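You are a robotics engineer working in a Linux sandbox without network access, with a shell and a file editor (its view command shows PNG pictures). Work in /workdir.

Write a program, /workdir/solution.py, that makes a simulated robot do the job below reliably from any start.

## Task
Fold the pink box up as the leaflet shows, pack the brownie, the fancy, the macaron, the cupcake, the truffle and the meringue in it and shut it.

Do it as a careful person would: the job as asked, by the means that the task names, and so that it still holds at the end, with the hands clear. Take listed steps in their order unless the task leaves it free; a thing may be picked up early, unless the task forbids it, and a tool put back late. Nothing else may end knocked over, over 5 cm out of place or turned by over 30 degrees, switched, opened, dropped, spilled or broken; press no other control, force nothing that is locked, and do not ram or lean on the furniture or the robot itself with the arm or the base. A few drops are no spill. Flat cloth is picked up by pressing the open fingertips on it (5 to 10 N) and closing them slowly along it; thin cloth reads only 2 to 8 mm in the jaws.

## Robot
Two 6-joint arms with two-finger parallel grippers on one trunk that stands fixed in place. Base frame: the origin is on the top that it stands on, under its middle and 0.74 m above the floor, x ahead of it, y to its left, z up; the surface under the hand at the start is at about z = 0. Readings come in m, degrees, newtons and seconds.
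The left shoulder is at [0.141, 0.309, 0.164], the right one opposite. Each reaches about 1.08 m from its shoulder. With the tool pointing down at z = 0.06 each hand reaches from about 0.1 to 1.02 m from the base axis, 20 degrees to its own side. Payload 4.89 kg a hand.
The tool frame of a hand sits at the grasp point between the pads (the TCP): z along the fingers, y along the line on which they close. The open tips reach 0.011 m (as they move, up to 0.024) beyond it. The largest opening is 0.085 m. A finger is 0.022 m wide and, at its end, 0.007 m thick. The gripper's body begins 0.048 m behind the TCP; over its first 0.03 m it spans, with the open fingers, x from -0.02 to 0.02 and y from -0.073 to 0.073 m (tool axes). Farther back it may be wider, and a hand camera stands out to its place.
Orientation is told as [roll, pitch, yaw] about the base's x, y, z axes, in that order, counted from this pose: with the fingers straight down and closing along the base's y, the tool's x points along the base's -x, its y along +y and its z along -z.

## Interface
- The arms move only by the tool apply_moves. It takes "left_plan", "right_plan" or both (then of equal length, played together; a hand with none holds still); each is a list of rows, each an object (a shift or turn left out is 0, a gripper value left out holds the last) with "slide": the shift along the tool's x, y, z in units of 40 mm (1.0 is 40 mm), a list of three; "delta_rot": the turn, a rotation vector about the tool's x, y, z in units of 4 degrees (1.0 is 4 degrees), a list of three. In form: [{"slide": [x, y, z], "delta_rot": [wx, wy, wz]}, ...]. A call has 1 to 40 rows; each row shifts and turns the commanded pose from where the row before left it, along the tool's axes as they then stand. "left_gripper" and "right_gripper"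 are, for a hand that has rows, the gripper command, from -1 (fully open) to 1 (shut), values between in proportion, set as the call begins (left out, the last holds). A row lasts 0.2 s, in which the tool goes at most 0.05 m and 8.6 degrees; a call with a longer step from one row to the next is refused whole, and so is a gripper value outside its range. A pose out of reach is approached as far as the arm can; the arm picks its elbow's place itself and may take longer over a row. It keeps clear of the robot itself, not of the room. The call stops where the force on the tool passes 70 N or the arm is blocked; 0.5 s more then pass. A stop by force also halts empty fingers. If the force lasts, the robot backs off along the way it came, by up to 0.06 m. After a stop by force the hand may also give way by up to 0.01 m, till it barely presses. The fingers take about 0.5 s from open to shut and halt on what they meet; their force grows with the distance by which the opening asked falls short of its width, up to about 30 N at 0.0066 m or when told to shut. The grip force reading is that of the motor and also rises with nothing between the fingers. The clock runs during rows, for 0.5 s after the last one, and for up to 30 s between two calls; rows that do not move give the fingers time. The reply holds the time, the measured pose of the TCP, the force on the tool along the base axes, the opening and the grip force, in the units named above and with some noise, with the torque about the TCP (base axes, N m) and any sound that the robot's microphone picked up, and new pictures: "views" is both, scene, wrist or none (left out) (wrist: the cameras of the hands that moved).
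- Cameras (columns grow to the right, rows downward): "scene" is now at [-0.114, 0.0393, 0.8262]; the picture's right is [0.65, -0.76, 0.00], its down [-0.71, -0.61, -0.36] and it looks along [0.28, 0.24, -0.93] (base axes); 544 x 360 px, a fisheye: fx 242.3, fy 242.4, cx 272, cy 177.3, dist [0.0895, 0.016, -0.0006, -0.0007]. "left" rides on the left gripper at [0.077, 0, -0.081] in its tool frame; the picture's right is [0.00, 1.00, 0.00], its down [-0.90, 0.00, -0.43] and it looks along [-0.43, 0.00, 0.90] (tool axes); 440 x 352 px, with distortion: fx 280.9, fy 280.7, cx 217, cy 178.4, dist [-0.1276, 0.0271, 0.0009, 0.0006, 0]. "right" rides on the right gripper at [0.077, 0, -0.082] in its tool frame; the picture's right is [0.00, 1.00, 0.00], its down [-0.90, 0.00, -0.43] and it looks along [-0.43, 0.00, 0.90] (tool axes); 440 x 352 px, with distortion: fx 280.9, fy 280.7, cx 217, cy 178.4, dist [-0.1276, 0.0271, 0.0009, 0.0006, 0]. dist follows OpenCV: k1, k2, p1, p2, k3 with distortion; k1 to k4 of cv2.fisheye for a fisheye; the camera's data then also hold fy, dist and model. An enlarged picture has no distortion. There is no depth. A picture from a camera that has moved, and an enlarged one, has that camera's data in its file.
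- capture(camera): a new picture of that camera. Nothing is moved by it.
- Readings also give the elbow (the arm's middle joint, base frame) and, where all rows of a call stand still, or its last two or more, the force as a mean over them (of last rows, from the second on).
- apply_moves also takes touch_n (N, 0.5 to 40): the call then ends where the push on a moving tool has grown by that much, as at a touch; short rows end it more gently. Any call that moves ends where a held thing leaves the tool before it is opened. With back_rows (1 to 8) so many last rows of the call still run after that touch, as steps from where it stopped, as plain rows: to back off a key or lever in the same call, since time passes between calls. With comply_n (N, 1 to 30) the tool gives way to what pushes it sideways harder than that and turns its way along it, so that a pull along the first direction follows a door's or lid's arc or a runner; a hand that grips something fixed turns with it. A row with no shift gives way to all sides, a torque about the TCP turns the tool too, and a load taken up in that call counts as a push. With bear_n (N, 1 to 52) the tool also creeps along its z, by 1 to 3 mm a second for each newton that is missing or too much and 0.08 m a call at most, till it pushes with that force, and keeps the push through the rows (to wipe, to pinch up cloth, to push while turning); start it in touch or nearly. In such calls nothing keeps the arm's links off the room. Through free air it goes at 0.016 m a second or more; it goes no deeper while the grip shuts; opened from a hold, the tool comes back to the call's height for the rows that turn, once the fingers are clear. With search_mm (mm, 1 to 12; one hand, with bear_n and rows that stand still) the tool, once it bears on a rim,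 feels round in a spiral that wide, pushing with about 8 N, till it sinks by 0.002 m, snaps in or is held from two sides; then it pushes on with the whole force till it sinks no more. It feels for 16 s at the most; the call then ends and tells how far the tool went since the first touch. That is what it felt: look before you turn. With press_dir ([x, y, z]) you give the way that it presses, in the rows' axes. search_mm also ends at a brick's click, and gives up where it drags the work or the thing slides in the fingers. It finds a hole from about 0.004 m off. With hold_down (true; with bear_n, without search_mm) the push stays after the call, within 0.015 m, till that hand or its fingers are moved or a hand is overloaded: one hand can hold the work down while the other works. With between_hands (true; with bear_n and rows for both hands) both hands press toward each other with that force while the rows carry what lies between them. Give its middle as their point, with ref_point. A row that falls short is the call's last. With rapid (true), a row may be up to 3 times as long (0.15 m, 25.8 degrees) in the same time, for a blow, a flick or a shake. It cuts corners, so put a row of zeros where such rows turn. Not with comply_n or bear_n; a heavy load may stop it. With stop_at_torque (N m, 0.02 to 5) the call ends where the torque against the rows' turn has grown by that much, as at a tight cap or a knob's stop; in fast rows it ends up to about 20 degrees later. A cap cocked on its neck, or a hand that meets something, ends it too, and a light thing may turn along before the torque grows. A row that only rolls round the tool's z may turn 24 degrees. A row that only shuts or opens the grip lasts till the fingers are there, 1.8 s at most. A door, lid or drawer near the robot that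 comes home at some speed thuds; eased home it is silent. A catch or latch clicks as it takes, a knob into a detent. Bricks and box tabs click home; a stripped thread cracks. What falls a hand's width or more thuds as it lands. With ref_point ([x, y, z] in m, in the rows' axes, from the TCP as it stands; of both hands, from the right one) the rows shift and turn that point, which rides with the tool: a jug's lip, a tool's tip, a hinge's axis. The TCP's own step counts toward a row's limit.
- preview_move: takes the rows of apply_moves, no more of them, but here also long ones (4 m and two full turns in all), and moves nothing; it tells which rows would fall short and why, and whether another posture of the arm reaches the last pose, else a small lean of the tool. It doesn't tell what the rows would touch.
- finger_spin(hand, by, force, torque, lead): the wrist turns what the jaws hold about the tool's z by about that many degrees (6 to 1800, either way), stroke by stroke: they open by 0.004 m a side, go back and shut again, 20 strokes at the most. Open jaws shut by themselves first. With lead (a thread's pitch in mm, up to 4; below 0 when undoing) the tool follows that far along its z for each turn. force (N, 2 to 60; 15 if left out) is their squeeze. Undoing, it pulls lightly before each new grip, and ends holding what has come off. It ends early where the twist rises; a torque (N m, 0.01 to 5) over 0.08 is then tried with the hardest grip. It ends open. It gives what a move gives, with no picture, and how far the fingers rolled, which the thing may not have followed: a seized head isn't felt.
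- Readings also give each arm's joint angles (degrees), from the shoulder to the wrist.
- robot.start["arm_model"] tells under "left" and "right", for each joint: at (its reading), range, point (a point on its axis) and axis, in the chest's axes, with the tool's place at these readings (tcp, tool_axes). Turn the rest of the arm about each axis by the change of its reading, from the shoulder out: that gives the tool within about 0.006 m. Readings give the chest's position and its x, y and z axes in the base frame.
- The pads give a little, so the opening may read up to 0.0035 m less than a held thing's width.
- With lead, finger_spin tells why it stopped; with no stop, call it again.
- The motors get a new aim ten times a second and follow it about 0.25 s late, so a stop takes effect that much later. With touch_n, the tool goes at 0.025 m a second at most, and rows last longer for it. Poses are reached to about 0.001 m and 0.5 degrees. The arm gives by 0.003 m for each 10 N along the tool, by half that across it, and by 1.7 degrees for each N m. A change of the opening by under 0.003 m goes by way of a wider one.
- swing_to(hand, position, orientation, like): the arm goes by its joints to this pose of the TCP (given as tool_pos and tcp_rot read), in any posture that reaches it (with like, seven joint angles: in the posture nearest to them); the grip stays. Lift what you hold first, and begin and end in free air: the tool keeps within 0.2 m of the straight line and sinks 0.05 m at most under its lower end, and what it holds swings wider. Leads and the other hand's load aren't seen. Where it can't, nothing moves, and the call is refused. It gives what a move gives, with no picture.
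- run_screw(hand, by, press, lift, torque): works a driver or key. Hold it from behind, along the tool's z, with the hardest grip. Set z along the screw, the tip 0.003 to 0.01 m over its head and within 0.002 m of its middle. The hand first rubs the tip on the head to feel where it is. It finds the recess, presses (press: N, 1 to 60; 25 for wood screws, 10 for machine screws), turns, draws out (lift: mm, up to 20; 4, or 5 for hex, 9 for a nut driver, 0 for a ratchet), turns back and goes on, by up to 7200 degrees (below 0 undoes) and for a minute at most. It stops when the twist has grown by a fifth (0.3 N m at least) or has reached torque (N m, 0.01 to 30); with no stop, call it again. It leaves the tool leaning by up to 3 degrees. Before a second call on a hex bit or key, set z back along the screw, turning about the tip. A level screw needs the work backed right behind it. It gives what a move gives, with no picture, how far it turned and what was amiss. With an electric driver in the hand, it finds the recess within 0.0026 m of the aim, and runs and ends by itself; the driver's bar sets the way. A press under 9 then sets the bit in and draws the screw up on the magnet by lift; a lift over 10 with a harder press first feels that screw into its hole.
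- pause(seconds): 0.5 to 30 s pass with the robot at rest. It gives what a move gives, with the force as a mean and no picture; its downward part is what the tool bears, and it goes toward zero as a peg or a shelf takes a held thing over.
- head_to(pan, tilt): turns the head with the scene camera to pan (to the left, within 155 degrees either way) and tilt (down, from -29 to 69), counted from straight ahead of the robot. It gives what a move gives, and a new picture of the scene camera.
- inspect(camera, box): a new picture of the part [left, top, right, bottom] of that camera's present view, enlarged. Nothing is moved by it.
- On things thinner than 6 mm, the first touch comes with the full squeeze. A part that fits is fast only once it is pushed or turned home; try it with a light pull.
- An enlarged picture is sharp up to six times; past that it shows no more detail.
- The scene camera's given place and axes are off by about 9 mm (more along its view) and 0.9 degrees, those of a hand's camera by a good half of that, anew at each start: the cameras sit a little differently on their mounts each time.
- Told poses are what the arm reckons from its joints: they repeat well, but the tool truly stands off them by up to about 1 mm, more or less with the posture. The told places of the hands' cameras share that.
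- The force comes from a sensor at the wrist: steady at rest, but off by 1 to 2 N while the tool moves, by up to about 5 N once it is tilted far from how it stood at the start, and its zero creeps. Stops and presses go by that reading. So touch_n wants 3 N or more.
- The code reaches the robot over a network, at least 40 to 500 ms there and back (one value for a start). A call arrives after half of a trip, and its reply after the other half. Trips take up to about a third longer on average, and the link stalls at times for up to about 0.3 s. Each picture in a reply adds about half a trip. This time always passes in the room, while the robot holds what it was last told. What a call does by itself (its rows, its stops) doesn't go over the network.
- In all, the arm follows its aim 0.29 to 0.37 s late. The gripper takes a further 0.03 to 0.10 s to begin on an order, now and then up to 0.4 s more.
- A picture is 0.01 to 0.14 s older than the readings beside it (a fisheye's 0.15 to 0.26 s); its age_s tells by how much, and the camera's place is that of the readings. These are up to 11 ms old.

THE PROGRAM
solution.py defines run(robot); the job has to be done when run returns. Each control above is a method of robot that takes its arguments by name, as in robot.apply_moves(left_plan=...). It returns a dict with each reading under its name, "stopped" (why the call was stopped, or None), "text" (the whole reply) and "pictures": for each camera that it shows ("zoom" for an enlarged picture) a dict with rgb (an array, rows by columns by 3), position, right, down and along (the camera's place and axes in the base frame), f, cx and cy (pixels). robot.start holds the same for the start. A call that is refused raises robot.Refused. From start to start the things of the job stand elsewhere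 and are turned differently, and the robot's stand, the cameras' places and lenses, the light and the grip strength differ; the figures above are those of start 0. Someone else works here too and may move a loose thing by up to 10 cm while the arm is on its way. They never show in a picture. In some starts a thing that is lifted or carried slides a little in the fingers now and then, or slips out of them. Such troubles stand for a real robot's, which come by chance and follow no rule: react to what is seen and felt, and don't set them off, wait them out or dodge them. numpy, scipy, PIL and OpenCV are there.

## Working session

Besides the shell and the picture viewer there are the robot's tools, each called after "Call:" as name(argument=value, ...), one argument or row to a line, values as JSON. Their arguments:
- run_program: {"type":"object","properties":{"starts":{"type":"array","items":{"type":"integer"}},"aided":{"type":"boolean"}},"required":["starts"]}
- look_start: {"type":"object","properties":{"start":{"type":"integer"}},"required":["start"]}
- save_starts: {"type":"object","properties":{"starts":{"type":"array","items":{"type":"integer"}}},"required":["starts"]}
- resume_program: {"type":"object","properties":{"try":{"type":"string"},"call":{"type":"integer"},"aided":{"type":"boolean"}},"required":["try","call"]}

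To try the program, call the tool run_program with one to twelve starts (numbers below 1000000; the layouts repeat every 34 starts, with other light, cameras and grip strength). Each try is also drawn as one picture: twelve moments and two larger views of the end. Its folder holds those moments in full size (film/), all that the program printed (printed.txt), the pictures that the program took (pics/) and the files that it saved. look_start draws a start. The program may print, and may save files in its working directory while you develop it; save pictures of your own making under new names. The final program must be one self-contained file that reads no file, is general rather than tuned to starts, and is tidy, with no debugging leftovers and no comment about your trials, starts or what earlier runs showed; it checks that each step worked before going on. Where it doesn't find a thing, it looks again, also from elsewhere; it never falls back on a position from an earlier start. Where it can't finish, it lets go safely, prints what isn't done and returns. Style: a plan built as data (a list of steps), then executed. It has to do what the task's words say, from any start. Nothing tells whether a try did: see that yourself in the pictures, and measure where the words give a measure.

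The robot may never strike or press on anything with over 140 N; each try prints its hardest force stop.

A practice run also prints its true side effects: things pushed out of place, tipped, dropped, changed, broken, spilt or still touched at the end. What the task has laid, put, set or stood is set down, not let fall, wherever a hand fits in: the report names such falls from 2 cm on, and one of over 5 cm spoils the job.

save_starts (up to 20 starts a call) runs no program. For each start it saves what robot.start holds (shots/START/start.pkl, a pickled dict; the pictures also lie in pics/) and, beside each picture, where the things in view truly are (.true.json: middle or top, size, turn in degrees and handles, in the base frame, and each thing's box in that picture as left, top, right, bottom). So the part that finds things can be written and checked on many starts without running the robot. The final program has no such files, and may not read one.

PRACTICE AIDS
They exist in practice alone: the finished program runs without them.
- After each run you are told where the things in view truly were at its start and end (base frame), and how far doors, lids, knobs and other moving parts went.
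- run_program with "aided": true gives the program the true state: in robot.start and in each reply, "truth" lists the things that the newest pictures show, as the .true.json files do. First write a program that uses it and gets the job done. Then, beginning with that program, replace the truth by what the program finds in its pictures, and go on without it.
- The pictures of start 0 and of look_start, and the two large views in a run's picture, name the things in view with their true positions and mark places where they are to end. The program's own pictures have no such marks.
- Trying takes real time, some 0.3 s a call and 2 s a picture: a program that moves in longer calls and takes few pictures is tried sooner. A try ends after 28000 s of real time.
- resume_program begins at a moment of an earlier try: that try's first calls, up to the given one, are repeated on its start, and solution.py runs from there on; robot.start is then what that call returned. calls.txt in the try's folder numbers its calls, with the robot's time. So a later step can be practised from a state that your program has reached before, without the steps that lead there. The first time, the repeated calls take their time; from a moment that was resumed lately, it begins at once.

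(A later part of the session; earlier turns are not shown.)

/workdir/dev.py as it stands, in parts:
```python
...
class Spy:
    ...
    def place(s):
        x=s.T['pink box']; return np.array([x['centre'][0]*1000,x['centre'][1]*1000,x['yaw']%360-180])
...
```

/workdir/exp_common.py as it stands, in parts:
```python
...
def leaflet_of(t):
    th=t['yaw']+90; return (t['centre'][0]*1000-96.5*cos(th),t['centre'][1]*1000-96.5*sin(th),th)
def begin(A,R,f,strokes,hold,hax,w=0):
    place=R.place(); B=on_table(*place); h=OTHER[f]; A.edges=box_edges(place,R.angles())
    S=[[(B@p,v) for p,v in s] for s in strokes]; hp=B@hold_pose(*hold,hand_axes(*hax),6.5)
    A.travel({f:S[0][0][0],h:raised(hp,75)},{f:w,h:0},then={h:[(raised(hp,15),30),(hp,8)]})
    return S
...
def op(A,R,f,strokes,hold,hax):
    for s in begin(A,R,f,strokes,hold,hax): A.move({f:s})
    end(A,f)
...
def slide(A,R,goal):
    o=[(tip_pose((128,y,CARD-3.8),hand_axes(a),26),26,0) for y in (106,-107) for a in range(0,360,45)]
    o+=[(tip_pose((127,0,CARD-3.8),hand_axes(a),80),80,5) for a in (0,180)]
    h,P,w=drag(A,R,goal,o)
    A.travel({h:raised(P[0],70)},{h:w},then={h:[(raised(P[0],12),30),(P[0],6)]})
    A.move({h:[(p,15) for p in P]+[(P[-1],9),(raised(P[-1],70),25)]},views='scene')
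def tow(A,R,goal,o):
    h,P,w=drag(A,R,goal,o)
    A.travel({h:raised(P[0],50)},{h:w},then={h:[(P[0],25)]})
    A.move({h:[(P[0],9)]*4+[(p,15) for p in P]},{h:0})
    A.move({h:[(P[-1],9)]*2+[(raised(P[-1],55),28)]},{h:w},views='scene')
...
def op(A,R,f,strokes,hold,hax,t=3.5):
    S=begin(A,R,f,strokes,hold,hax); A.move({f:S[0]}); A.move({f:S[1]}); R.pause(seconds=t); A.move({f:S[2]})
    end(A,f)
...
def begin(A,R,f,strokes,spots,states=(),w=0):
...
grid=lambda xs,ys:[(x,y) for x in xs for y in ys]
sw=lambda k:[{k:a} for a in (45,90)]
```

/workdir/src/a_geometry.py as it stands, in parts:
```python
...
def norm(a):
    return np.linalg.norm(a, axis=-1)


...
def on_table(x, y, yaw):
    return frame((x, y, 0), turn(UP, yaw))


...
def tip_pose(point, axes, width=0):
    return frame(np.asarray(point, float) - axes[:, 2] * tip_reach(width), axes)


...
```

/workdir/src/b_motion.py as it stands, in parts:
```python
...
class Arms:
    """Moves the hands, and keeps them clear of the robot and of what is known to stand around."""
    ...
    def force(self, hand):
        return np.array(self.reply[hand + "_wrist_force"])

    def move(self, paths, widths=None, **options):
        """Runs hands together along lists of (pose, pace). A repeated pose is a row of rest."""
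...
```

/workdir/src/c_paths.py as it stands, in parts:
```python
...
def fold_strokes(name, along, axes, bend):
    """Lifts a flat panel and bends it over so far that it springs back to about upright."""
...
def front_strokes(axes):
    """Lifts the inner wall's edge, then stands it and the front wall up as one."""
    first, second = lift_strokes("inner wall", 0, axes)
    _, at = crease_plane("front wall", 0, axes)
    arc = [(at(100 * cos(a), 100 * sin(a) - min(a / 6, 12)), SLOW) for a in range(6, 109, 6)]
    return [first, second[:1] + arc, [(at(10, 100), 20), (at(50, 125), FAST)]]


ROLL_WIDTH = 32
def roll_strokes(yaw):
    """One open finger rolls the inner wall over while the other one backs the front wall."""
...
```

```bash
cd /workdir && ls && wc -l src/*.py dev.py exp_common.py e5.py && cat src/a_geometry.py
```

```text
__pycache__
arm.py
cam.py
dev.py
e1.py
e2.py
e3.py
e4.py
e5.py
e6.py
exp_common.py
kin.py
lib0.py
load.py
mk.sh
mont.py
opt.py
pics
pr.sh
runs
search.py
shots
solution.py
src
start0
sur.py
tmp
  237 src/a_geometry.py
  147 src/b_motion.py
   67 src/c_paths.py
   30 dev.py
   68 exp_common.py
   21 e5.py
  570 total
"""Folds the pink box, packs the six sweets in it and shuts it.

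Lengths are in mm and angles in degrees. A pose is a 4 x 4 matrix. The box frame sits in the
middle of the box's floor, with X toward its left side and Y toward its front wall.
"""
from collections import namedtuple

import cv2
import numpy as np
from scipy.optimize import least_squares
from scipy.spatial.transform import Rotation


class Trouble(Exception):
    """A step cannot be done, or did not work."""


# ---------------------------------------------------------------- geometry

UP = np.array([0.0, 0.0, 1.0])
FINGERS_DOWN = np.diag([-1.0, 1.0, -1.0])


def sin(angle):
    return np.sin(np.radians(angle))


def cos(angle):
    return np.cos(np.radians(angle))


def atan2(y, x):
    return np.degrees(np.arctan2(y, x))


def dot(a, b):
    return np.einsum("...i,...i->...", a, b)


def norm(a):
    return np.linalg.norm(a, axis=-1)


def turn(axis, angle):
    return Rotation.from_rotvec(np.multiply(axis, np.radians(angle))).as_matrix()


def frame(origin=(0, 0, 0), axes=np.eye(3)):
    pose = np.eye(4)
    pose[:3, :3], pose[:3, 3] = axes, origin
    return pose


def on_table(x, y, yaw):
    return frame((x, y, 0), turn(UP, yaw))


def carry(pose, points):
    return np.asarray(points, float) @ pose[:3, :3].T + pose[:3, 3]


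def raised(pose, height):
    return frame(UP * height) @ pose


def hand_axes(yaw, lean=0, toward=0):
    """Fingers down and turned by yaw, with the wrist leaning over toward a direction."""
    return turn((-sin(toward), cos(toward), 0), lean) @ turn(UP, yaw) @ FINGERS_DOWN


def segment_gaps(a, b):
    """Distances between segments, given as (..., 2, 3) arrays."""
    u, v, r = a[..., 1, :] - a[..., 0, :], b[..., 1, :] - b[..., 0, :], a[..., 0, :] - b[..., 0, :]
    uu, vv, uv, ur, vr = dot(u, u), dot(v, v), dot(u, v), dot(u, r), dot(v, r)
    s = np.clip((uv * vr - ur * vv) / (uu * vv - uv * uv + 1e-3), 0, 1)
    t = np.clip((uv * s + vr) / vv, 0, 1)
    s = np.clip((uv * t - ur) / uu, 0, 1)
    return norm(r + s[..., None] * u - t[..., None] * v)


def capsule_gaps(a, radii_a, b, radii_b):
    """Free space between each capsule of a and each capsule of b."""
    return segment_gaps(a[..., :, None, :, :], b[..., None, :, :, :]) - radii_a[:, None] - radii_b


# ---------------------------------------------------------------- the box

CARD = 1.6
Panel = namedtuple("Panel", "parent crease outward outline")


def oblong(x0, x1, y0, y1):
    return [(x0, y0), (x1, y0), (x1, y1), (x0, y1)]


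def with_right_twins(panels):
    for name, p in list(panels.items()):
        if name.startswith("left"):
            crease, outward, *outline = [(-x, y) for x, y in [p.crease, p.outward] + p.outline[::-1]]
            panels[name.replace("left", "right")] = Panel(
                p.parent.replace("left", "right"), crease, outward, outline)
    return panels


PANELS = with_right_twins({
    "floor": Panel(None, None, None, oblong(-101, 101, -80, 79.3)),
    "front wall": Panel("floor", (0, 79.3), (0, 1), oblong(-101, 101, 79.3, 131.7)),
    "wall top": Panel("front wall", (0, 131.7), (0, 1), oblong(-99, 99, 131.7, 135.9)),
    "inner wall": Panel("wall top", (0, 135.9), (0, 1),
                        [(-99, 135.9), (99, 135.9), (96, 186), (-96, 186)]),
    "back wall": Panel("floor", (0, -80), (0, -1), oblong(-101, 101, -132, -80)),
    "lid": Panel("back wall", (0, -132), (0, -1), oblong(-97.5, 97.5, -284, -132)),
    "lid flap": Panel("lid", (0, -284), (0, -1), [(-93, -284), (-82, -328), (82, -328), (93, -284)]),
    "left side": Panel("floor", (101, 0), (1, 0), oblong(101, 153.5, -78.3, 77.3)),
    "left front ear": Panel("left side", (127, 77.3), (0, 1),
                            [(103.5, 77.3), (152.5, 77.3), (152.5, 116), (142, 136), (103.5, 136)]),
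    "left back ear": Panel("left side", (127, -78.3), (0, -1),
                           [(103.5, -78.3), (103.5, -137), (142, -137), (152.5, -118), (152.5, -78.3)]),
    "left lid wing": Panel("lid", (97.5, -224), (1, 0),
                           [(97.5, -138), (97.5, -279), (141.5, -263), (141.5, -186), (128, -159),
                            (116, -146), (105, -140)]),
})


def panel_poses(angles):
    """What carries each panel from the flat blank to its place, for these crease angles."""
    poses = {"floor": frame(UP * CARD / 2)}
    for name, p in PANELS.items():
        if p.parent:
            crease = np.array([*p.crease, 0])
            axes = turn((p.outward[1], -p.outward[0], 0), angles.get(name, 0))
            poses[name] = poses[p.parent] @ frame(crease - axes @ crease, axes)
    return poses


def box_outlines(place, angles):
    base = on_table(*place)
    return {name: carry(base @ pose, [(x, y, 0) for x, y in PANELS[name].outline])
            for name, pose in panel_poses(angles).items()}


def box_edges(place, angles):
    return np.concatenate([np.stack([c, np.roll(c, -1, 0)], 1)
                           for c in box_outlines(place, angles).values()])


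# ---------------------------------------------------------------- the robot's body

HANDS = ("left", "right")
OTHER = {"left": "right", "right": "left"}
MIRROR = {"left": np.array([1, -1, 1]), "right": np.array([1, 1, 1])}
ARM_FOOT = np.array([60, -420, 164])
JOINT_RANGE = np.array([[-170, 170], [-95, 112], [2, 164], [-66, 273], [8, 170], [-175, 175]])
WIDEST = 85
FINGERTIPS = np.array([11, 6.8])
# Capsules: base, shoulder, upper arm, elbow, forearm, three of the wrist, then those of the hand.
RADII = np.array([75, 84, 55, 78, 42, 40, 40, 40, 40, 22, 24, 24, 15, 15, 11, 11])
MAST = np.array([[(0, 0, -10), (0, 0, 40)], [(-60, 0, 90), (45, 0, 90)], [(0, 0, 100), (-100, 0, 850)]])
MAST_RADII = np.array([52, 30, 20])


def tip_reach(width):
    """How far the fingertips stand out beyond the TCP at this opening."""
    return np.sqrt(57.5 ** 2 - (width / 2 - 5.65) ** 2) - 33


def tip_pose(point, axes, width=0):
    return frame(np.asarray(point, float) - axes[:, 2] * tip_reach(width), axes)


def tip_extent(axes, direction):
    """How far the shut fingertips reach from their middle in a direction."""
    return np.abs(np.asarray(direction) @ axes[:, :2]) @ FINGERTIPS


def hand_capsules(width):
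    tip = tip_reach(width)
    body = [[(0, 0, -180), (0, 0, -115)], [(0, -20, -70), (0, 20, -70)],
            [(-38, 0, -110), (-38, 0, -95)], [(82, -5, -100), (82, 5, -100)]]
    links = [[(0, s * (width / 2 + 22), tip - 54), (0, s * (51 + width * 0.12), -65 - width / 4)]
             for s in (1, -1)]
    fingers = [[(0, s * (width / 2 + 4), tip - 9), (0, s * (width / 2 + 7), tip - 50)] for s in (1, -1)]
    return np.array(body + links + fingers)


def arm_joints(hand, poses):
    """The six joint angles for each pose of the TCP."""
    x, z, p = (np.asarray(poses)[..., :3, i] * MIRROR[hand] for i in (0, 2, 3))
    wrist = p - 242 * z - ARM_FOOT
    reach = np.sqrt(np.maximum(norm(wrist[..., :2]) ** 2 - 134 ** 2, 0))
    pan = atan2(wrist[..., 1], wrist[..., 0]) - atan2(134, reach)
    ahead = np.stack([cos(pan), sin(pan), 0 * pan], -1)
    pitch = atan2(-dot(z, ahead), -z[..., 2])
    swing = np.degrees(np.arccos(np.clip(dot(z, np.cross(UP, ahead)), -1, 1)))
    link = ahead * cos(pitch)[..., None] - UP * sin(pitch)[..., None]
    u, v = dot(wrist - 100 * link, ahead), (wrist - 100 * link)[..., 2]
    elbow = np.degrees(np.arccos(np.clip((u * u + v * v - 425 ** 2 - 392 ** 2) / (2 * 425 * 392), -1, 1)))
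    lift = atan2(u, v) - atan2(392 * sin(elbow), 425 + 392 * cos(elbow))
    roll = atan2(dot(x, np.cross(link, z)), -dot(x, link))
    return np.stack([np.where(reach > 85, pan, 180), lift, elbow, lift + elbow - pitch, swing, roll], -1)


def arm_shape(hand, joints, width):
    """The poses of the TCP (n, 4, 4) and the arm's capsules (n, 16, 2, 3) for rows of joint angles."""
    pan, lift, elbow, bend, swing, roll = np.atleast_2d(joints).T[..., None]
    ahead = np.hstack([cos(pan), sin(pan), 0 * pan])
    side = np.cross(UP, ahead)
    pitch = lift + elbow - bend
    upper = 425 * (ahead * sin(lift) + UP * cos(lift))
    w1 = upper + 392 * (ahead * sin(lift + elbow) + UP * cos(lift + elbow)) + 7 * side
    link = ahead * cos(pitch) - UP * sin(pitch)
    w2 = w1 + 127 * side
    w3 = w2 + 100 * link
    z = side * cos(swing) - sin(swing) * (ahead * sin(pitch) + UP * cos(pitch))
    x = np.cross(link, z) * sin(roll) - link * cos(roll)
    ends = [(0 * z - 100 * UP, 0 * z + 20 * UP), (38 * side, 158 * side),
            (138 * side, 138 * side + 0.94 * upper), (upper + 27 * side, upper + 147 * side),
            (upper + 7 * side, w1), (w1 - 20 * side, w1 + 120 * side),
            (w2 - 10 * link, w3 + 10 * link), (w3 - 20 * z, w3 + 60 * z)]
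    mirror = MIRROR[hand]
    arm = (np.transpose(ends, (2, 0, 1, 3)) + ARM_FOOT) * mirror
    x, z, p = x * mirror, z * mirror, (w3 + 242 * z + ARM_FOOT) * mirror
    poses = np.tile(np.eye(4), (len(p), 1, 1))
    poses[:, :3] = np.stack([x, np.cross(z, x), z, p], -1)
    gripper = p[:, None, None] + np.einsum("nij,cej->ncei", poses[:, :3, :3], hand_capsules(width))
    return poses, np.concatenate([arm, gripper], 1)


def body_clearance(joints, capsules):
    """Free space of one arm to the mast, to its own base and to its joint stops."""
    own = capsule_gaps(capsules[:, 5:], RADII[5:], capsules[:, :5], RADII[:5])
    own[:, :3, 4] = np.inf
    mast = capsule_gaps(capsules[:, 2:], RADII[2:], MAST, MAST_RADII)
    stops = np.minimum(joints - JOINT_RANGE[:, 0], JOINT_RANGE[:, 1] - joints).min(-1)
    return np.minimum.reduce([own.min((1, 2)) + 8, mast.min((1, 2)) + 14, 4 * stops])
```

```bash
cd /workdir && cat src/b_motion.py src/c_paths.py
```

```text
# ---------------------------------------------------------------- moving the arms

FAST, SLOW = 48, 12  # mm in a row of 0.2 s
ROW_TURN = 8.4
WALL_X = 640
LEAFLET_SIZE = np.array([193, 420, 270])
LEAFLET_SLOPE = 33


class Arms:
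    """Moves the hands, and keeps them clear of the robot and of what is known to stand around."""

    def __init__(self, robot):
        self.robot = robot
        self.reply = robot.start
        self.aim = {h: self.pose(h) for h in HANDS}
        self.width = {h: self.opening(h) for h in HANDS}
        self.leaflet = None  # x, y and yaw of the middle of its front foot
        self.edges = np.zeros((0, 2, 3))
        self.random = np.random.default_rng(0)

    def pose(self, hand):
        axes = Rotation.from_euler("xyz", self.reply[hand + "_tcp_rot"], degrees=True).as_matrix()
        return frame(np.multiply(self.reply[hand + "_tool_pos"], 1000), axes @ FINGERS_DOWN)

    def opening(self, hand):
        return 1000 * self.reply[hand + "_opening"]

    def force(self, hand):
        return np.array(self.reply[hand + "_wrist_force"])

    def move(self, paths, widths=None, **options):
        """Runs hands together along lists of (pose, pace). A repeated pose is a row of rest."""
        poses = {h: [self.aim[h]] for h in paths}
        for i in range(max(map(len, paths.values()))):
            steps, count = {}, 1
            for h, path in paths.items():
                goal, pace = path[min(i, len(path) - 1)]
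                at = poses[h][-1]
                shift = goal[:3, 3] - at[:3, 3]
                twist = Rotation.from_matrix(at[:3, :3].T @ goal[:3, :3]).as_rotvec(degrees=True)
                steps[h] = at, shift, twist
                count = max(count, int(np.ceil(max(norm(shift) / pace, norm(twist) / ROW_TURN) - 1e-6)))
            for h, (at, shift, twist) in steps.items():
                poses[h] += [frame(at[:3, 3] + shift * t, at[:3, :3] @ turn(twist, t))
                             for t in np.arange(1, count + 1) / count]
        for h, width in (widths or {}).items():
            options[h + "_gripper"] = float(np.clip(1 - 2 * width / WIDEST, -1, 1))
            self.width[h] = width
        heard = ""
        for first in range(0, max(map(len, poses.values())) - 1, 40):
            part = {h: poses[h][first:first + 41] for h in paths}
            for h, ps in part.items():
                options[h + "_plan"] = [
                    {"slide": (step[:3, 3] / 40).tolist(),
                     "delta_rot": (Rotation.from_matrix(step[:3, :3]).as_rotvec(degrees=True) / 4).tolist()}
                    for step in np.linalg.inv(ps[:-1]) @ ps[1:]]
            self.reply = self.robot.apply_moves(**options)
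            heard += self.reply["text"]
            cut = self.reply["stopped"] or any(norm(self.pose(h)[:3, 3] - part[h][-1][:3, 3]) > 25 for h in paths)
            self.aim.update({h: self.pose(h) if cut else part[h][-1] for h in paths})
            if cut and "touch_n" not in options:
                raise Trouble(f"a move was cut short: {self.reply['stopped'] or 'out of reach'}")
            if cut:
                break
        return heard

    def room(self, hand, joints, width):
        """Free space of one arm to the fixed things for rows of joint angles, and its capsules."""
        capsules = arm_shape(hand, joints, width)[1]
        ends, radii = capsules[:, 5:], RADII[5:, None]
        gaps = WALL_X - ends[..., 0] - radii
        if self.leaflet is not None:
            x, y, z = np.moveaxis(carry(np.linalg.inv(on_table(*self.leaflet)), ends), -1, 0)
            depth, length, height = LEAFLET_SIZE
            outside = np.maximum.reduce([z * sin(LEAFLET_SLOPE) - x * cos(LEAFLET_SLOPE), x - depth,
                                         np.abs(y) - length / 2, z - height])
            gaps = np.minimum(gaps, outside - radii)
        return np.minimum(gaps.min((1, 2)), body_clearance(joints, capsules)), capsules

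    def clearances(self, joints, widths):
        """Free space of both arms, for rows of twelve joint angles: one column for each kind."""
        columns, shapes = [], []
        for h, part in zip(HANDS, np.split(np.atleast_2d(joints), 2, 1)):
            gaps, capsules = self.room(h, part, widths[h])
            shapes.append(capsules)
            columns += [gaps, (capsules[:, 5:, :, 2] - RADII[5:, None]).min((1, 2)) - 50,
                        capsule_gaps(capsules[:, 5:], RADII[5:], self.edges, 0).min((1, 2), initial=99)]
        return np.stack(columns + [capsule_gaps(shapes[0], RADII, shapes[1], RADII).min((1, 2))], 1)

    def joints(self, poses):
        return np.concatenate([arm_joints(h, poses.get(h, self.aim[h])) for h in HANDS])

    def route(self, start, goal, widths, moving):
        """Joint angles that lead from start to goal through free space: two random trees that meet."""
        need = np.minimum(self.clearances([start, goal], widths).min(0) - 2, 25)

        def reach(a, b):
            line = np.linspace(a, b, int(np.abs(b - a).max() / 2.5) + 2)
            blocked = (self.clearances(line, widths) < need).any(1)
            return line[max(blocked.argmax() - 2, 0)] if blocked.any() else b

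        if reach(start, goal) is goal:
            return [start, goal]
        spread = np.tile([20, 14, 18, 25, 18, 45], 2) * np.repeat([h in moving for h in HANDS], 6)
        trees = [[[start]], [[goal]]]
        for attempt in range(1500):
            target = start + (goal - start) * np.repeat(self.random.random(2), 6)
            target = target + spread * self.random.normal(size=12) * self.random.uniform(0.2, 1.5)
            for tree in trees[::1 if attempt % 2 else -1]:
                branch = min(tree, key=lambda b: norm(b[-1] - target))
                target = reach(branch[-1], target)
                tree.append(branch + [target])
            if trees[0][-1][-1] is trees[1][-1][-1]:
                break
        else:
            raise Trouble("no free way for the arms")
        way = trees[0][-1] + trees[1][-1][-2::-1]
        for share in (1, 0.5, 1, 0.3, 1):
            for i in range(len(way) - 2, 0, -1):
                point = way[i] + share * ((way[i - 1] + way[i + 1]) / 2 - way[i])
                if reach(way[i - 1], point) is point and reach(way[i + 1], point) is point:
                    way[i:i + 1] = [] if share == 1 else [point]
        return way

    def travel(self, goals, widths=None, then=None, **options):
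        """Takes hands through the air to poses, and on along the paths in then."""
        planned = {**self.width, **(widths or {})}
        start, goal = self.joints({}), self.joints(goals)
        if self.clearances(goal, planned)[0, [0, 3, 6]].min() < -6:
            raise Trouble("no room for the hand")
        way = self.route(start, goal, planned, goals)
        line = np.concatenate([np.linspace(a, b, int(np.abs(b - a).max() * 4) + 2) for a, b in zip(way, way[1:])])
        poses = {h: arm_shape(h, part, 0)[0] for h, part in zip(HANDS, np.split(line, 2, 1)) if h in goals}
        cost = 0
        for p in poses.values():
            steps = np.linalg.inv(p[:-1]) @ p[1:]
            twist = np.degrees(Rotation.from_matrix(steps[:, :3, :3]).magnitude())
            cost = np.maximum(cost, np.maximum(norm(steps[:, :3, 3]) / FAST, twist / ROW_TURN))
        cost = np.append(0, np.cumsum(cost))
        picks = [0]
        while cost[-1] - cost[picks[-1]] > 1:
            picks.append(np.searchsorted(cost, cost[picks[-1]] + 1) - 1)
        paths = {h: [(p, FAST) for p in [*poses[h][picks[1:]], goals[h]]] + (then or {}).get(h, []) for h in goals}
        return self.move(paths, widths, **options)


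# ---------------------------------------------------------------- fingertip paths, in the box frame


def crease_plane(name, along, axes):
    """A panel's length, and the pose that has the fingertip's near face s beyond its crease, z up."""
    panel = PANELS[name]
    out = np.array([*panel.outward, 0.0])
    length = (np.subtract(panel.outline, panel.crease) @ panel.outward).max()
    origin = np.array([*panel.crease, 0]) + np.abs(np.cross(UP, out)) * along
    origin = origin + out * tip_extent(axes, out) + UP * tip_extent(axes, UP)
    return length, lambda s, z: tip_pose(origin + out * s + UP * z, axes)


def lift_strokes(name, along, axes):
    """Rubs a flat panel's edge up off the table, then goes under it again and takes it to 55 degrees."""
    length, at = crease_plane(name, along, axes)
    r = length - 6
    first = [(at(length + 6, 75), FAST), (at(length + 6, 12), 32), (at(length + 6, -1.2), 7),
             (at(r, -1.2), 4.5), (at(r, -1.2), SLOW)]
    first += [(at(r * cos(a), r * sin(a)), SLOW) for a in range(5, 46, 5)]
    first += [(at(length + 6, 30), SLOW), (at(length + 6, 0), SLOW)]
    second = [(at(r, 0), 4.5)] + [(at(r * cos(a), r * sin(a) - min(a / 3, 6)), SLOW) for a in range(10, 56, 9)]
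    return [first, second]


def fold_strokes(name, along, axes, bend):
    """Lifts a flat panel and bends it over so far that it springs back to about upright."""
    length, at = crease_plane(name, along, axes)
    first, second = lift_strokes(name, along, axes)
    for a, r in np.linspace((72, 0.68 * length), (bend, 0.85 * length), 8):
        second.append((at(r * cos(a) + CARD / 2 * sin(a), r * sin(a) + CARD / 2 * (1 - cos(a))), SLOW))
    return [first, second, [(at(-25, 0.8 * length), 16), (at(-5, length + 25), 24)]]


def ear_grasp(name, yaw, angle):
    """The pose that pinches an ear from above, with the ear turned in by an angle."""
    panel = PANELS[name]
    side, end = np.sign(panel.crease[0]), panel.outward[1]
    angles = {panel.parent: 90}
    upright = panel_poses(angles)[name]
    pinch = tip_pose(carry(upright, (side * 139, end * 125, 0)), hand_axes(yaw))
    return panel_poses({**angles, name: angle})[name] @ np.linalg.inv(upright) @ pinch


def front_strokes(axes):
    """Lifts the inner wall's edge, then stands it and the front wall up as one."""
    first, second = lift_strokes("inner wall", 0, axes)
    _, at = crease_plane("front wall", 0, axes)
    arc = [(at(100 * cos(a), 100 * sin(a) - min(a / 6, 12)), SLOW) for a in range(6, 109, 6)]
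    return [first, second[:1] + arc, [(at(10, 100), 20), (at(50, 125), FAST)]]


ROLL_WIDTH = 32


def roll_strokes(yaw):
    """One open finger rolls the inner wall over while the other one backs the front wall."""
    def at(s, z, lean):
        axes = hand_axes(yaw, lean, 90)
        to_middle = ROLL_WIDTH / 2 * np.array([0, -cos(lean), sin(lean)])
        return tip_pose((0, PANELS["front wall"].crease[1] + s, z) + to_middle, axes, ROLL_WIDTH)

    return [[(at(125, 110, 28), FAST), (at(130, 32, 28), 32)]
            + [(at(s, z, 28), 14) for s, z in ((85, 45), (50, 66), (25, 76), (8, 72), (4, 60), (4, 50), (1, 44))],
            [(at(1, z, lean), 6) for z, lean in ((40, 20), (34, 10), (26, 0), (12, 0))]]
```

```bash
cd /workdir && cat dev.py exp_common.py e5.py mk.sh pr.sh
```

```text
# ---- dev helpers (truth printing)
np.set_printoptions(precision=1,suppress=True,linewidth=200)
class Spy:
    def __init__(s,robot,quiet=False):
        s.r=robot; s.start=robot.start; s.Refused=robot.Refused; s.T={}; s.seen=[]; s.quiet=quiet
        if 'left_tool_pos' not in s.start: s.start=robot.pause(seconds=.5)
        s.note(s.start)
    def note(s,r):
        if r.get('truth'): s.seen=[t['name'] for t in r['truth']]
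        for t in r.get('truth') or []: s.T[t['name']]=t
        return r
    def place(s):
        x=s.T['pink box']; return np.array([x['centre'][0]*1000,x['centre'][1]*1000,x['yaw']%360-180])
    def angles(s): return {k[9:]:t['now'] for k,t in s.T.items() if 'now' in t and k.startswith('pink box')}
    def state(s):
        if 'pink box' not in s.T: return ''
        ab=lambda k:''.join(w[0] for w in k[9:].split())
        return ('' if 'pink box' in s.seen else '?')+f"B{s.place()} t{s.T['pink box']['tilt']} "+' '.join(f"{ab(k)}={s.T[k]['now']:.0f}" for k in s.seen if 'now' in s.T[k] and abs(s.T[k]['now'])>0.5)
    def show(s,r,k):
        if s.quiet and not r['stopped']: return
        ex=[l for l in r['text'].split('\n') if not l.startswith(('left_','right_','chest','head','time_s','right joints','left joints','pictures'))]
        if ex: print('  !!',[e[:150] for e in ex])
        o=''.join(f" {h[0].upper()}{len(k[h+'_plan']) if h+'_plan' in k else ''} o{r[h+'_opening']*1000:.0f} F{[round(f) for f in r[h+'_wrist_force']]}" for h in ('left','right'))
        print(' '.join((f"{r['time_s']:.0f}"+o.replace(', ',',')+' '+s.state()).split()))
    def apply_moves(s,**k):
        r=s.note(s.r.apply_moves(**k)); s.show(r,k); return r
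    def pause(s,**k):
        r=s.note(s.r.pause(**k)); s.show(r,k); return r
    def __getattr__(s,n):
        f=getattr(s.r,n); return lambda **k:s.note(f(**k))
def hold_pose(x,y,ax,press=0): return tip_pose((x,y,CARD+tip_extent(ax,UP)-press),ax)
def leaflet_of(t):
    th=t['yaw']+90; return (t['centre'][0]*1000-96.5*cos(th),t['centre'][1]*1000-96.5*sin(th),th)
def begin(A,R,f,strokes,hold,hax,w=0):
    place=R.place(); B=on_table(*place); h=OTHER[f]; A.edges=box_edges(place,R.angles())
    S=[[(B@p,v) for p,v in s] for s in strokes]; hp=B@hold_pose(*hold,hand_axes(*hax),6.5)
    A.travel({f:S[0][0][0],h:raised(hp,75)},{f:w,h:0},then={h:[(raised(hp,15),30),(hp,8)]})
    return S
def end(A,f): A.move({OTHER[f]:[(raised(A.aim[OTHER[f]],74),38)]},views='scene')
def op(A,R,f,strokes,hold,hax):
    for s in begin(A,R,f,strokes,hold,hax): A.move({f:s})
    end(A,f)
def drag(A,R,goal,options):
    place=R.place(); A.edges=box_edges(place,R.angles()); line=np.linspace(place,goal,5); res=[]
    for g,w,pen in options:
        for h in HANDS:
            P=[on_table(*p)@g for p in line]
            c=A.clearances([A.joints({h:p}) for p in P+[raised(P[0],75),raised(P[-1],75)]],{**A.width,h:w})[:,[0,3,6]].min()
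            res.append((min(c,20)-pen-np.abs(A.joints({h:P[0]})-A.joints({})).max()*.01,h,P,w))
    c,h,P,w=max(res,key=lambda r:r[0]); print('drag',h,round(c),P[0][:3,3])
    return h,P,w
def slide(A,R,goal):
    o=[(tip_pose((128,y,CARD-3.8),hand_axes(a),26),26,0) for y in (106,-107) for a in range(0,360,45)]
    o+=[(tip_pose((127,0,CARD-3.8),hand_axes(a),80),80,5) for a in (0,180)]
    h,P,w=drag(A,R,goal,o)
    A.travel({h:raised(P[0],70)},{h:w},then={h:[(raised(P[0],12),30),(P[0],6)]})
    A.move({h:[(p,15) for p in P]+[(P[-1],9),(raised(P[-1],70),25)]},views='scene')
def tow(A,R,goal,o):
    h,P,w=drag(A,R,goal,o)
    A.travel({h:raised(P[0],50)},{h:w},then={h:[(P[0],25)]})
    A.move({h:[(P[0],9)]*4+[(p,15) for p in P]},{h:0})
    A.move({h:[(P[-1],9)]*2+[(raised(P[-1],55),28)]},{h:w},views='scene')
PARK={'right':frame((-250,-260,300),hand_axes(110)),'left':frame((380,330,330),hand_axes(-45))}

def dwell(path,t): return path+[path[-1]]*int(t*5)
def op(A,R,f,strokes,hold,hax,t=3.5):
    S=begin(A,R,f,strokes,hold,hax); A.move({f:S[0]}); A.move({f:S[1]}); R.pause(seconds=t); A.move({f:S[2]})
    end(A,f)
def ear(A,R,name,h,yaw,bend,hold=None,hax=None,t=3.2):
    place=R.place(); B=on_table(*place); A.edges=box_edges(place,R.angles())
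    G=lambda a,up=0:B@ear_grasp(name,yaw,a)@frame((0,0,-up))
    if hold: begin(A,R,h,[[(ear_grasp(name,yaw,a)@frame((0,0,-u)),9) for a,u in ((-25,35),(-25,0),(45,0),(90,0),(bend,0),(bend*.6,35))]],hold,hax,50); A.move({h:[(G(-25),25)]})
    else: A.travel({h:G(-25,35),OTHER[h]:PARK[OTHER[h]]},{h:50},then={h:[(G(-25),25)]})
    A.move({h:[(G(-25),9)]*3+dwell([(G(a),20) for a in np.arange(bend,-25,-8.3)[::-1]],t)},{h:0})
    A.move({h:[(G(a),20) for a in np.arange(bend*.6,bend,8.3)[::-1]]})
    A.move({h:[(G(bend*.6),9)]+[(G(bend*.6,35),25)]},{h:20},views='scene')
    if hold: end(A,h)
HO=[(y,l,t) for l in (0,15,30,45) for t in (range(0,360,30) if l else [0]) for y in (range(0,360,45) if l<40 else (t,t+180))]
def keys(strokes,n=6):
    P=np.array([p for s in strokes for p,_ in s]); c=P[:,:3,3]-P[:,:3,2]*150+P[:,:3,0]*60; pick=[0]
    while len(pick)<n: pick.append(np.min(norm(c[:,None]-c[pick]),1).argmax())
    return P[pick]
def begin(A,R,f,strokes,spots,states=(),w=0):
    place=R.place(); B=on_table(*place); h=OTHER[f]; A.edges=box_edges(place,R.angles())
    S=[[(B@p,v) for p,v in s] for s in strokes]
    E=np.concatenate([A.edges]+[box_edges(place,{**R.angles(),**a}) for a in states or ()]); E=E[E[:,:,2].max(1)>10]
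    O=[(p,o) for p in spots for o in HO]; P=B@np.array([hold_pose(*p,hand_axes(*o)) for p,o in O])
    J=arm_joints(h,P); g,C=A.room(h,J,0); g=np.minimum(g,2.5*capsule_gaps(C[:,8:],RADII[8:],E,0).min((1,2),initial=99)); ok=np.nonzero(g>0)[0]
    gf,CF=A.room(f,arm_joints(f,keys(S)),w)
    g=np.minimum(g[ok],capsule_gaps(C[ok,None,:14],RADII[:14],CF[:,:14],RADII[:14]).min((1,2,3)))
    gu,CU=A.room(h,arm_joints(h,raised(P[ok],65)),0); CE=A.room(f,arm_joints(f,np.array([S[0][0][0],S[-1][-1][0]])),w)[1]
    g=np.minimum.reduce([g,gu,capsule_gaps(CU[:,None,:14],RADII[:14],CE[:,:14],RADII[:14]).min((1,2,3)),capsule_gaps((CU+C[ok])[:,None,:14]/2,RADII[:14],CE[:,:14],RADII[:14]).min((1,2,3))])
    sc=np.minimum(g,28)-np.array([O[i][1][1] for i in ok])*.06-np.abs(J[ok]-arm_joints(h,A.aim[h])).max(1)*.02; i=ok[sc.argmax()]
    print('hold',O[i],round(g[sc.argmax()]),round(gf.min())); hp=raised(P[i],-9)
    A.travel({f:S[0][0][0],h:raised(hp,74)},{f:w,h:0},then={h:[(raised(hp,17),30),(hp,9)]})
    return S
grid=lambda xs,ys:[(x,y) for x in xs for y in ys]
sw=lambda k:[{k:a} for a in (45,90)]
def run(robot):
    import time; print('T0',time.time()%1e4)
    R=Spy(robot); A=Arms(R); A.leaflet=leaflet_of(R.T['leaflet']); H=hand_axes
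    TW=[(tip_pose((101,0,30),H(a)),46,0) for a in (90,270)]; R.quiet=True
    for i in range(2): slide(A,R,np.array([76,-184,9]))
    R.quiet=False
    op(A,R,'left',fold_strokes('left side',0,H(0),168),[(-70,0),(-50,0)],sw('left side'),4)
    op(A,R,'right',fold_strokes('right side',20,H(0),168),[(60,10),(40,10)],sw('right side'),4)
    G=grid((-60,-30,0,30,60),(-50,0,40))
    ear(A,R,'right front ear','right',90,156,G,t=4)
    ear(A,R,'left front ear','left',270,156,G,t=4)
    ear(A,R,'left back ear','left',270,155,t=2)
    tow(A,R,np.array([108,-222,-27]),TW)
    ear(A,R,'right back ear','left',270,150,t=2)
    tow(A,R,np.array([108,-210,-20]),TW)
    f='left'; st=roll_strokes(0); S=begin(A,R,f,front_strokes(H(270))+[st[0],st[1][:2]],grid((-20,0,20),(-50,-20))); B=on_table(*R.place())
    A.move({f:S[0]}); A.move({f:S[1]}); A.move({f:S[2]+S[3][:2]},{f:ROLL_WIDTH}); A.move({f:S[3][2:8]})
    for s in S[3][8:]+[(B@p,v) for p,v in st[1]]:
        A.move({f:[s]})
        if norm(A.force(f))>15: return
    end(A,f); A.move({f:[(A.aim[f],9)]*3},{f:14}); A.move({f:[(A.aim[f],9)]*3},{f:0},views='both')
#!/bin/bash
cat src/*.py dev.py exp_common.py $1 > solution.py && python3 -m py_compile solution.py && echo built
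#!/bin/bash
# compact print of a run's output
sed -E 's/ (rbe|lbe)=[0-9]+//g; s/ t0//; s/\. / /g; s/\.\]/]/' runs/$1*/printed.txt | cut -c1-${2:-170}
```

```bash
cd /workdir && cat > e5.py <<'E'
def run(robot):
    R=Spy(robot); A=Arms(R); A.leaflet=leaflet_of(R.T['leaflet']); H=hand_axes
    TW=[(tip_pose((101,0,30),H(a)),46,0) for a in (90,270)]; R.quiet=True
    for i in range(2): slide(A,R,np.array([80,-195,0]))
    R.quiet=False
    op(A,R,'left',fold_strokes('left side',0,H(0),168),[(-70,0),(-50,0)],sw('left side'),4)
    tow(A,R,np.array([97,-184,7]),TW)
    op(A,R,'right',fold_strokes('right side',20,H(0),168),[(60,10),(40,10)],sw('right side'),4)
    tow(A,R,np.array([85,-205,7]),TW)
    G=grid((-60,-30,0,30,60),(-50,0,40))
    ear(A,R,'right front ear','right',90,157,G,t=4.5)
    ear(A,R,'left front ear','left',270,157,G,t=4.5)
    ear(A,R,'left back ear','left',270,145,t=2)
    tow(A,R,np.array([112,-222,-28]),TW)
    ear(A,R,'right back ear','left',270,148,t=2)
    tow(A,R,np.array([112,-195,-25]),TW)
    f='left'; st=roll_strokes(0); S=begin(A,R,f,front_strokes(H(270))+[st[0],st[1][:2]],grid((-20,0,20),(-50,-20))); B=on_table(*R.place())
    A.move({f:S[0]}); A.move({f:S[1]}); A.move({f:S[2]+S[3][:2]},{f:ROLL_WIDTH}); A.move({f:S[3][2:8]})
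    for s in S[3][8:]+[(B@p,v) for p,v in st[1]]:
        A.move({f:[s]})
        if norm(A.force(f))>15: return
    end(A,f); A.move({f:[(A.aim[f],9)]*3},{f:14}); A.move({f:[(A.aim[f],9)]*3},{f:0},views='both')
E
./mk.sh e5.py
```

```text
built
```

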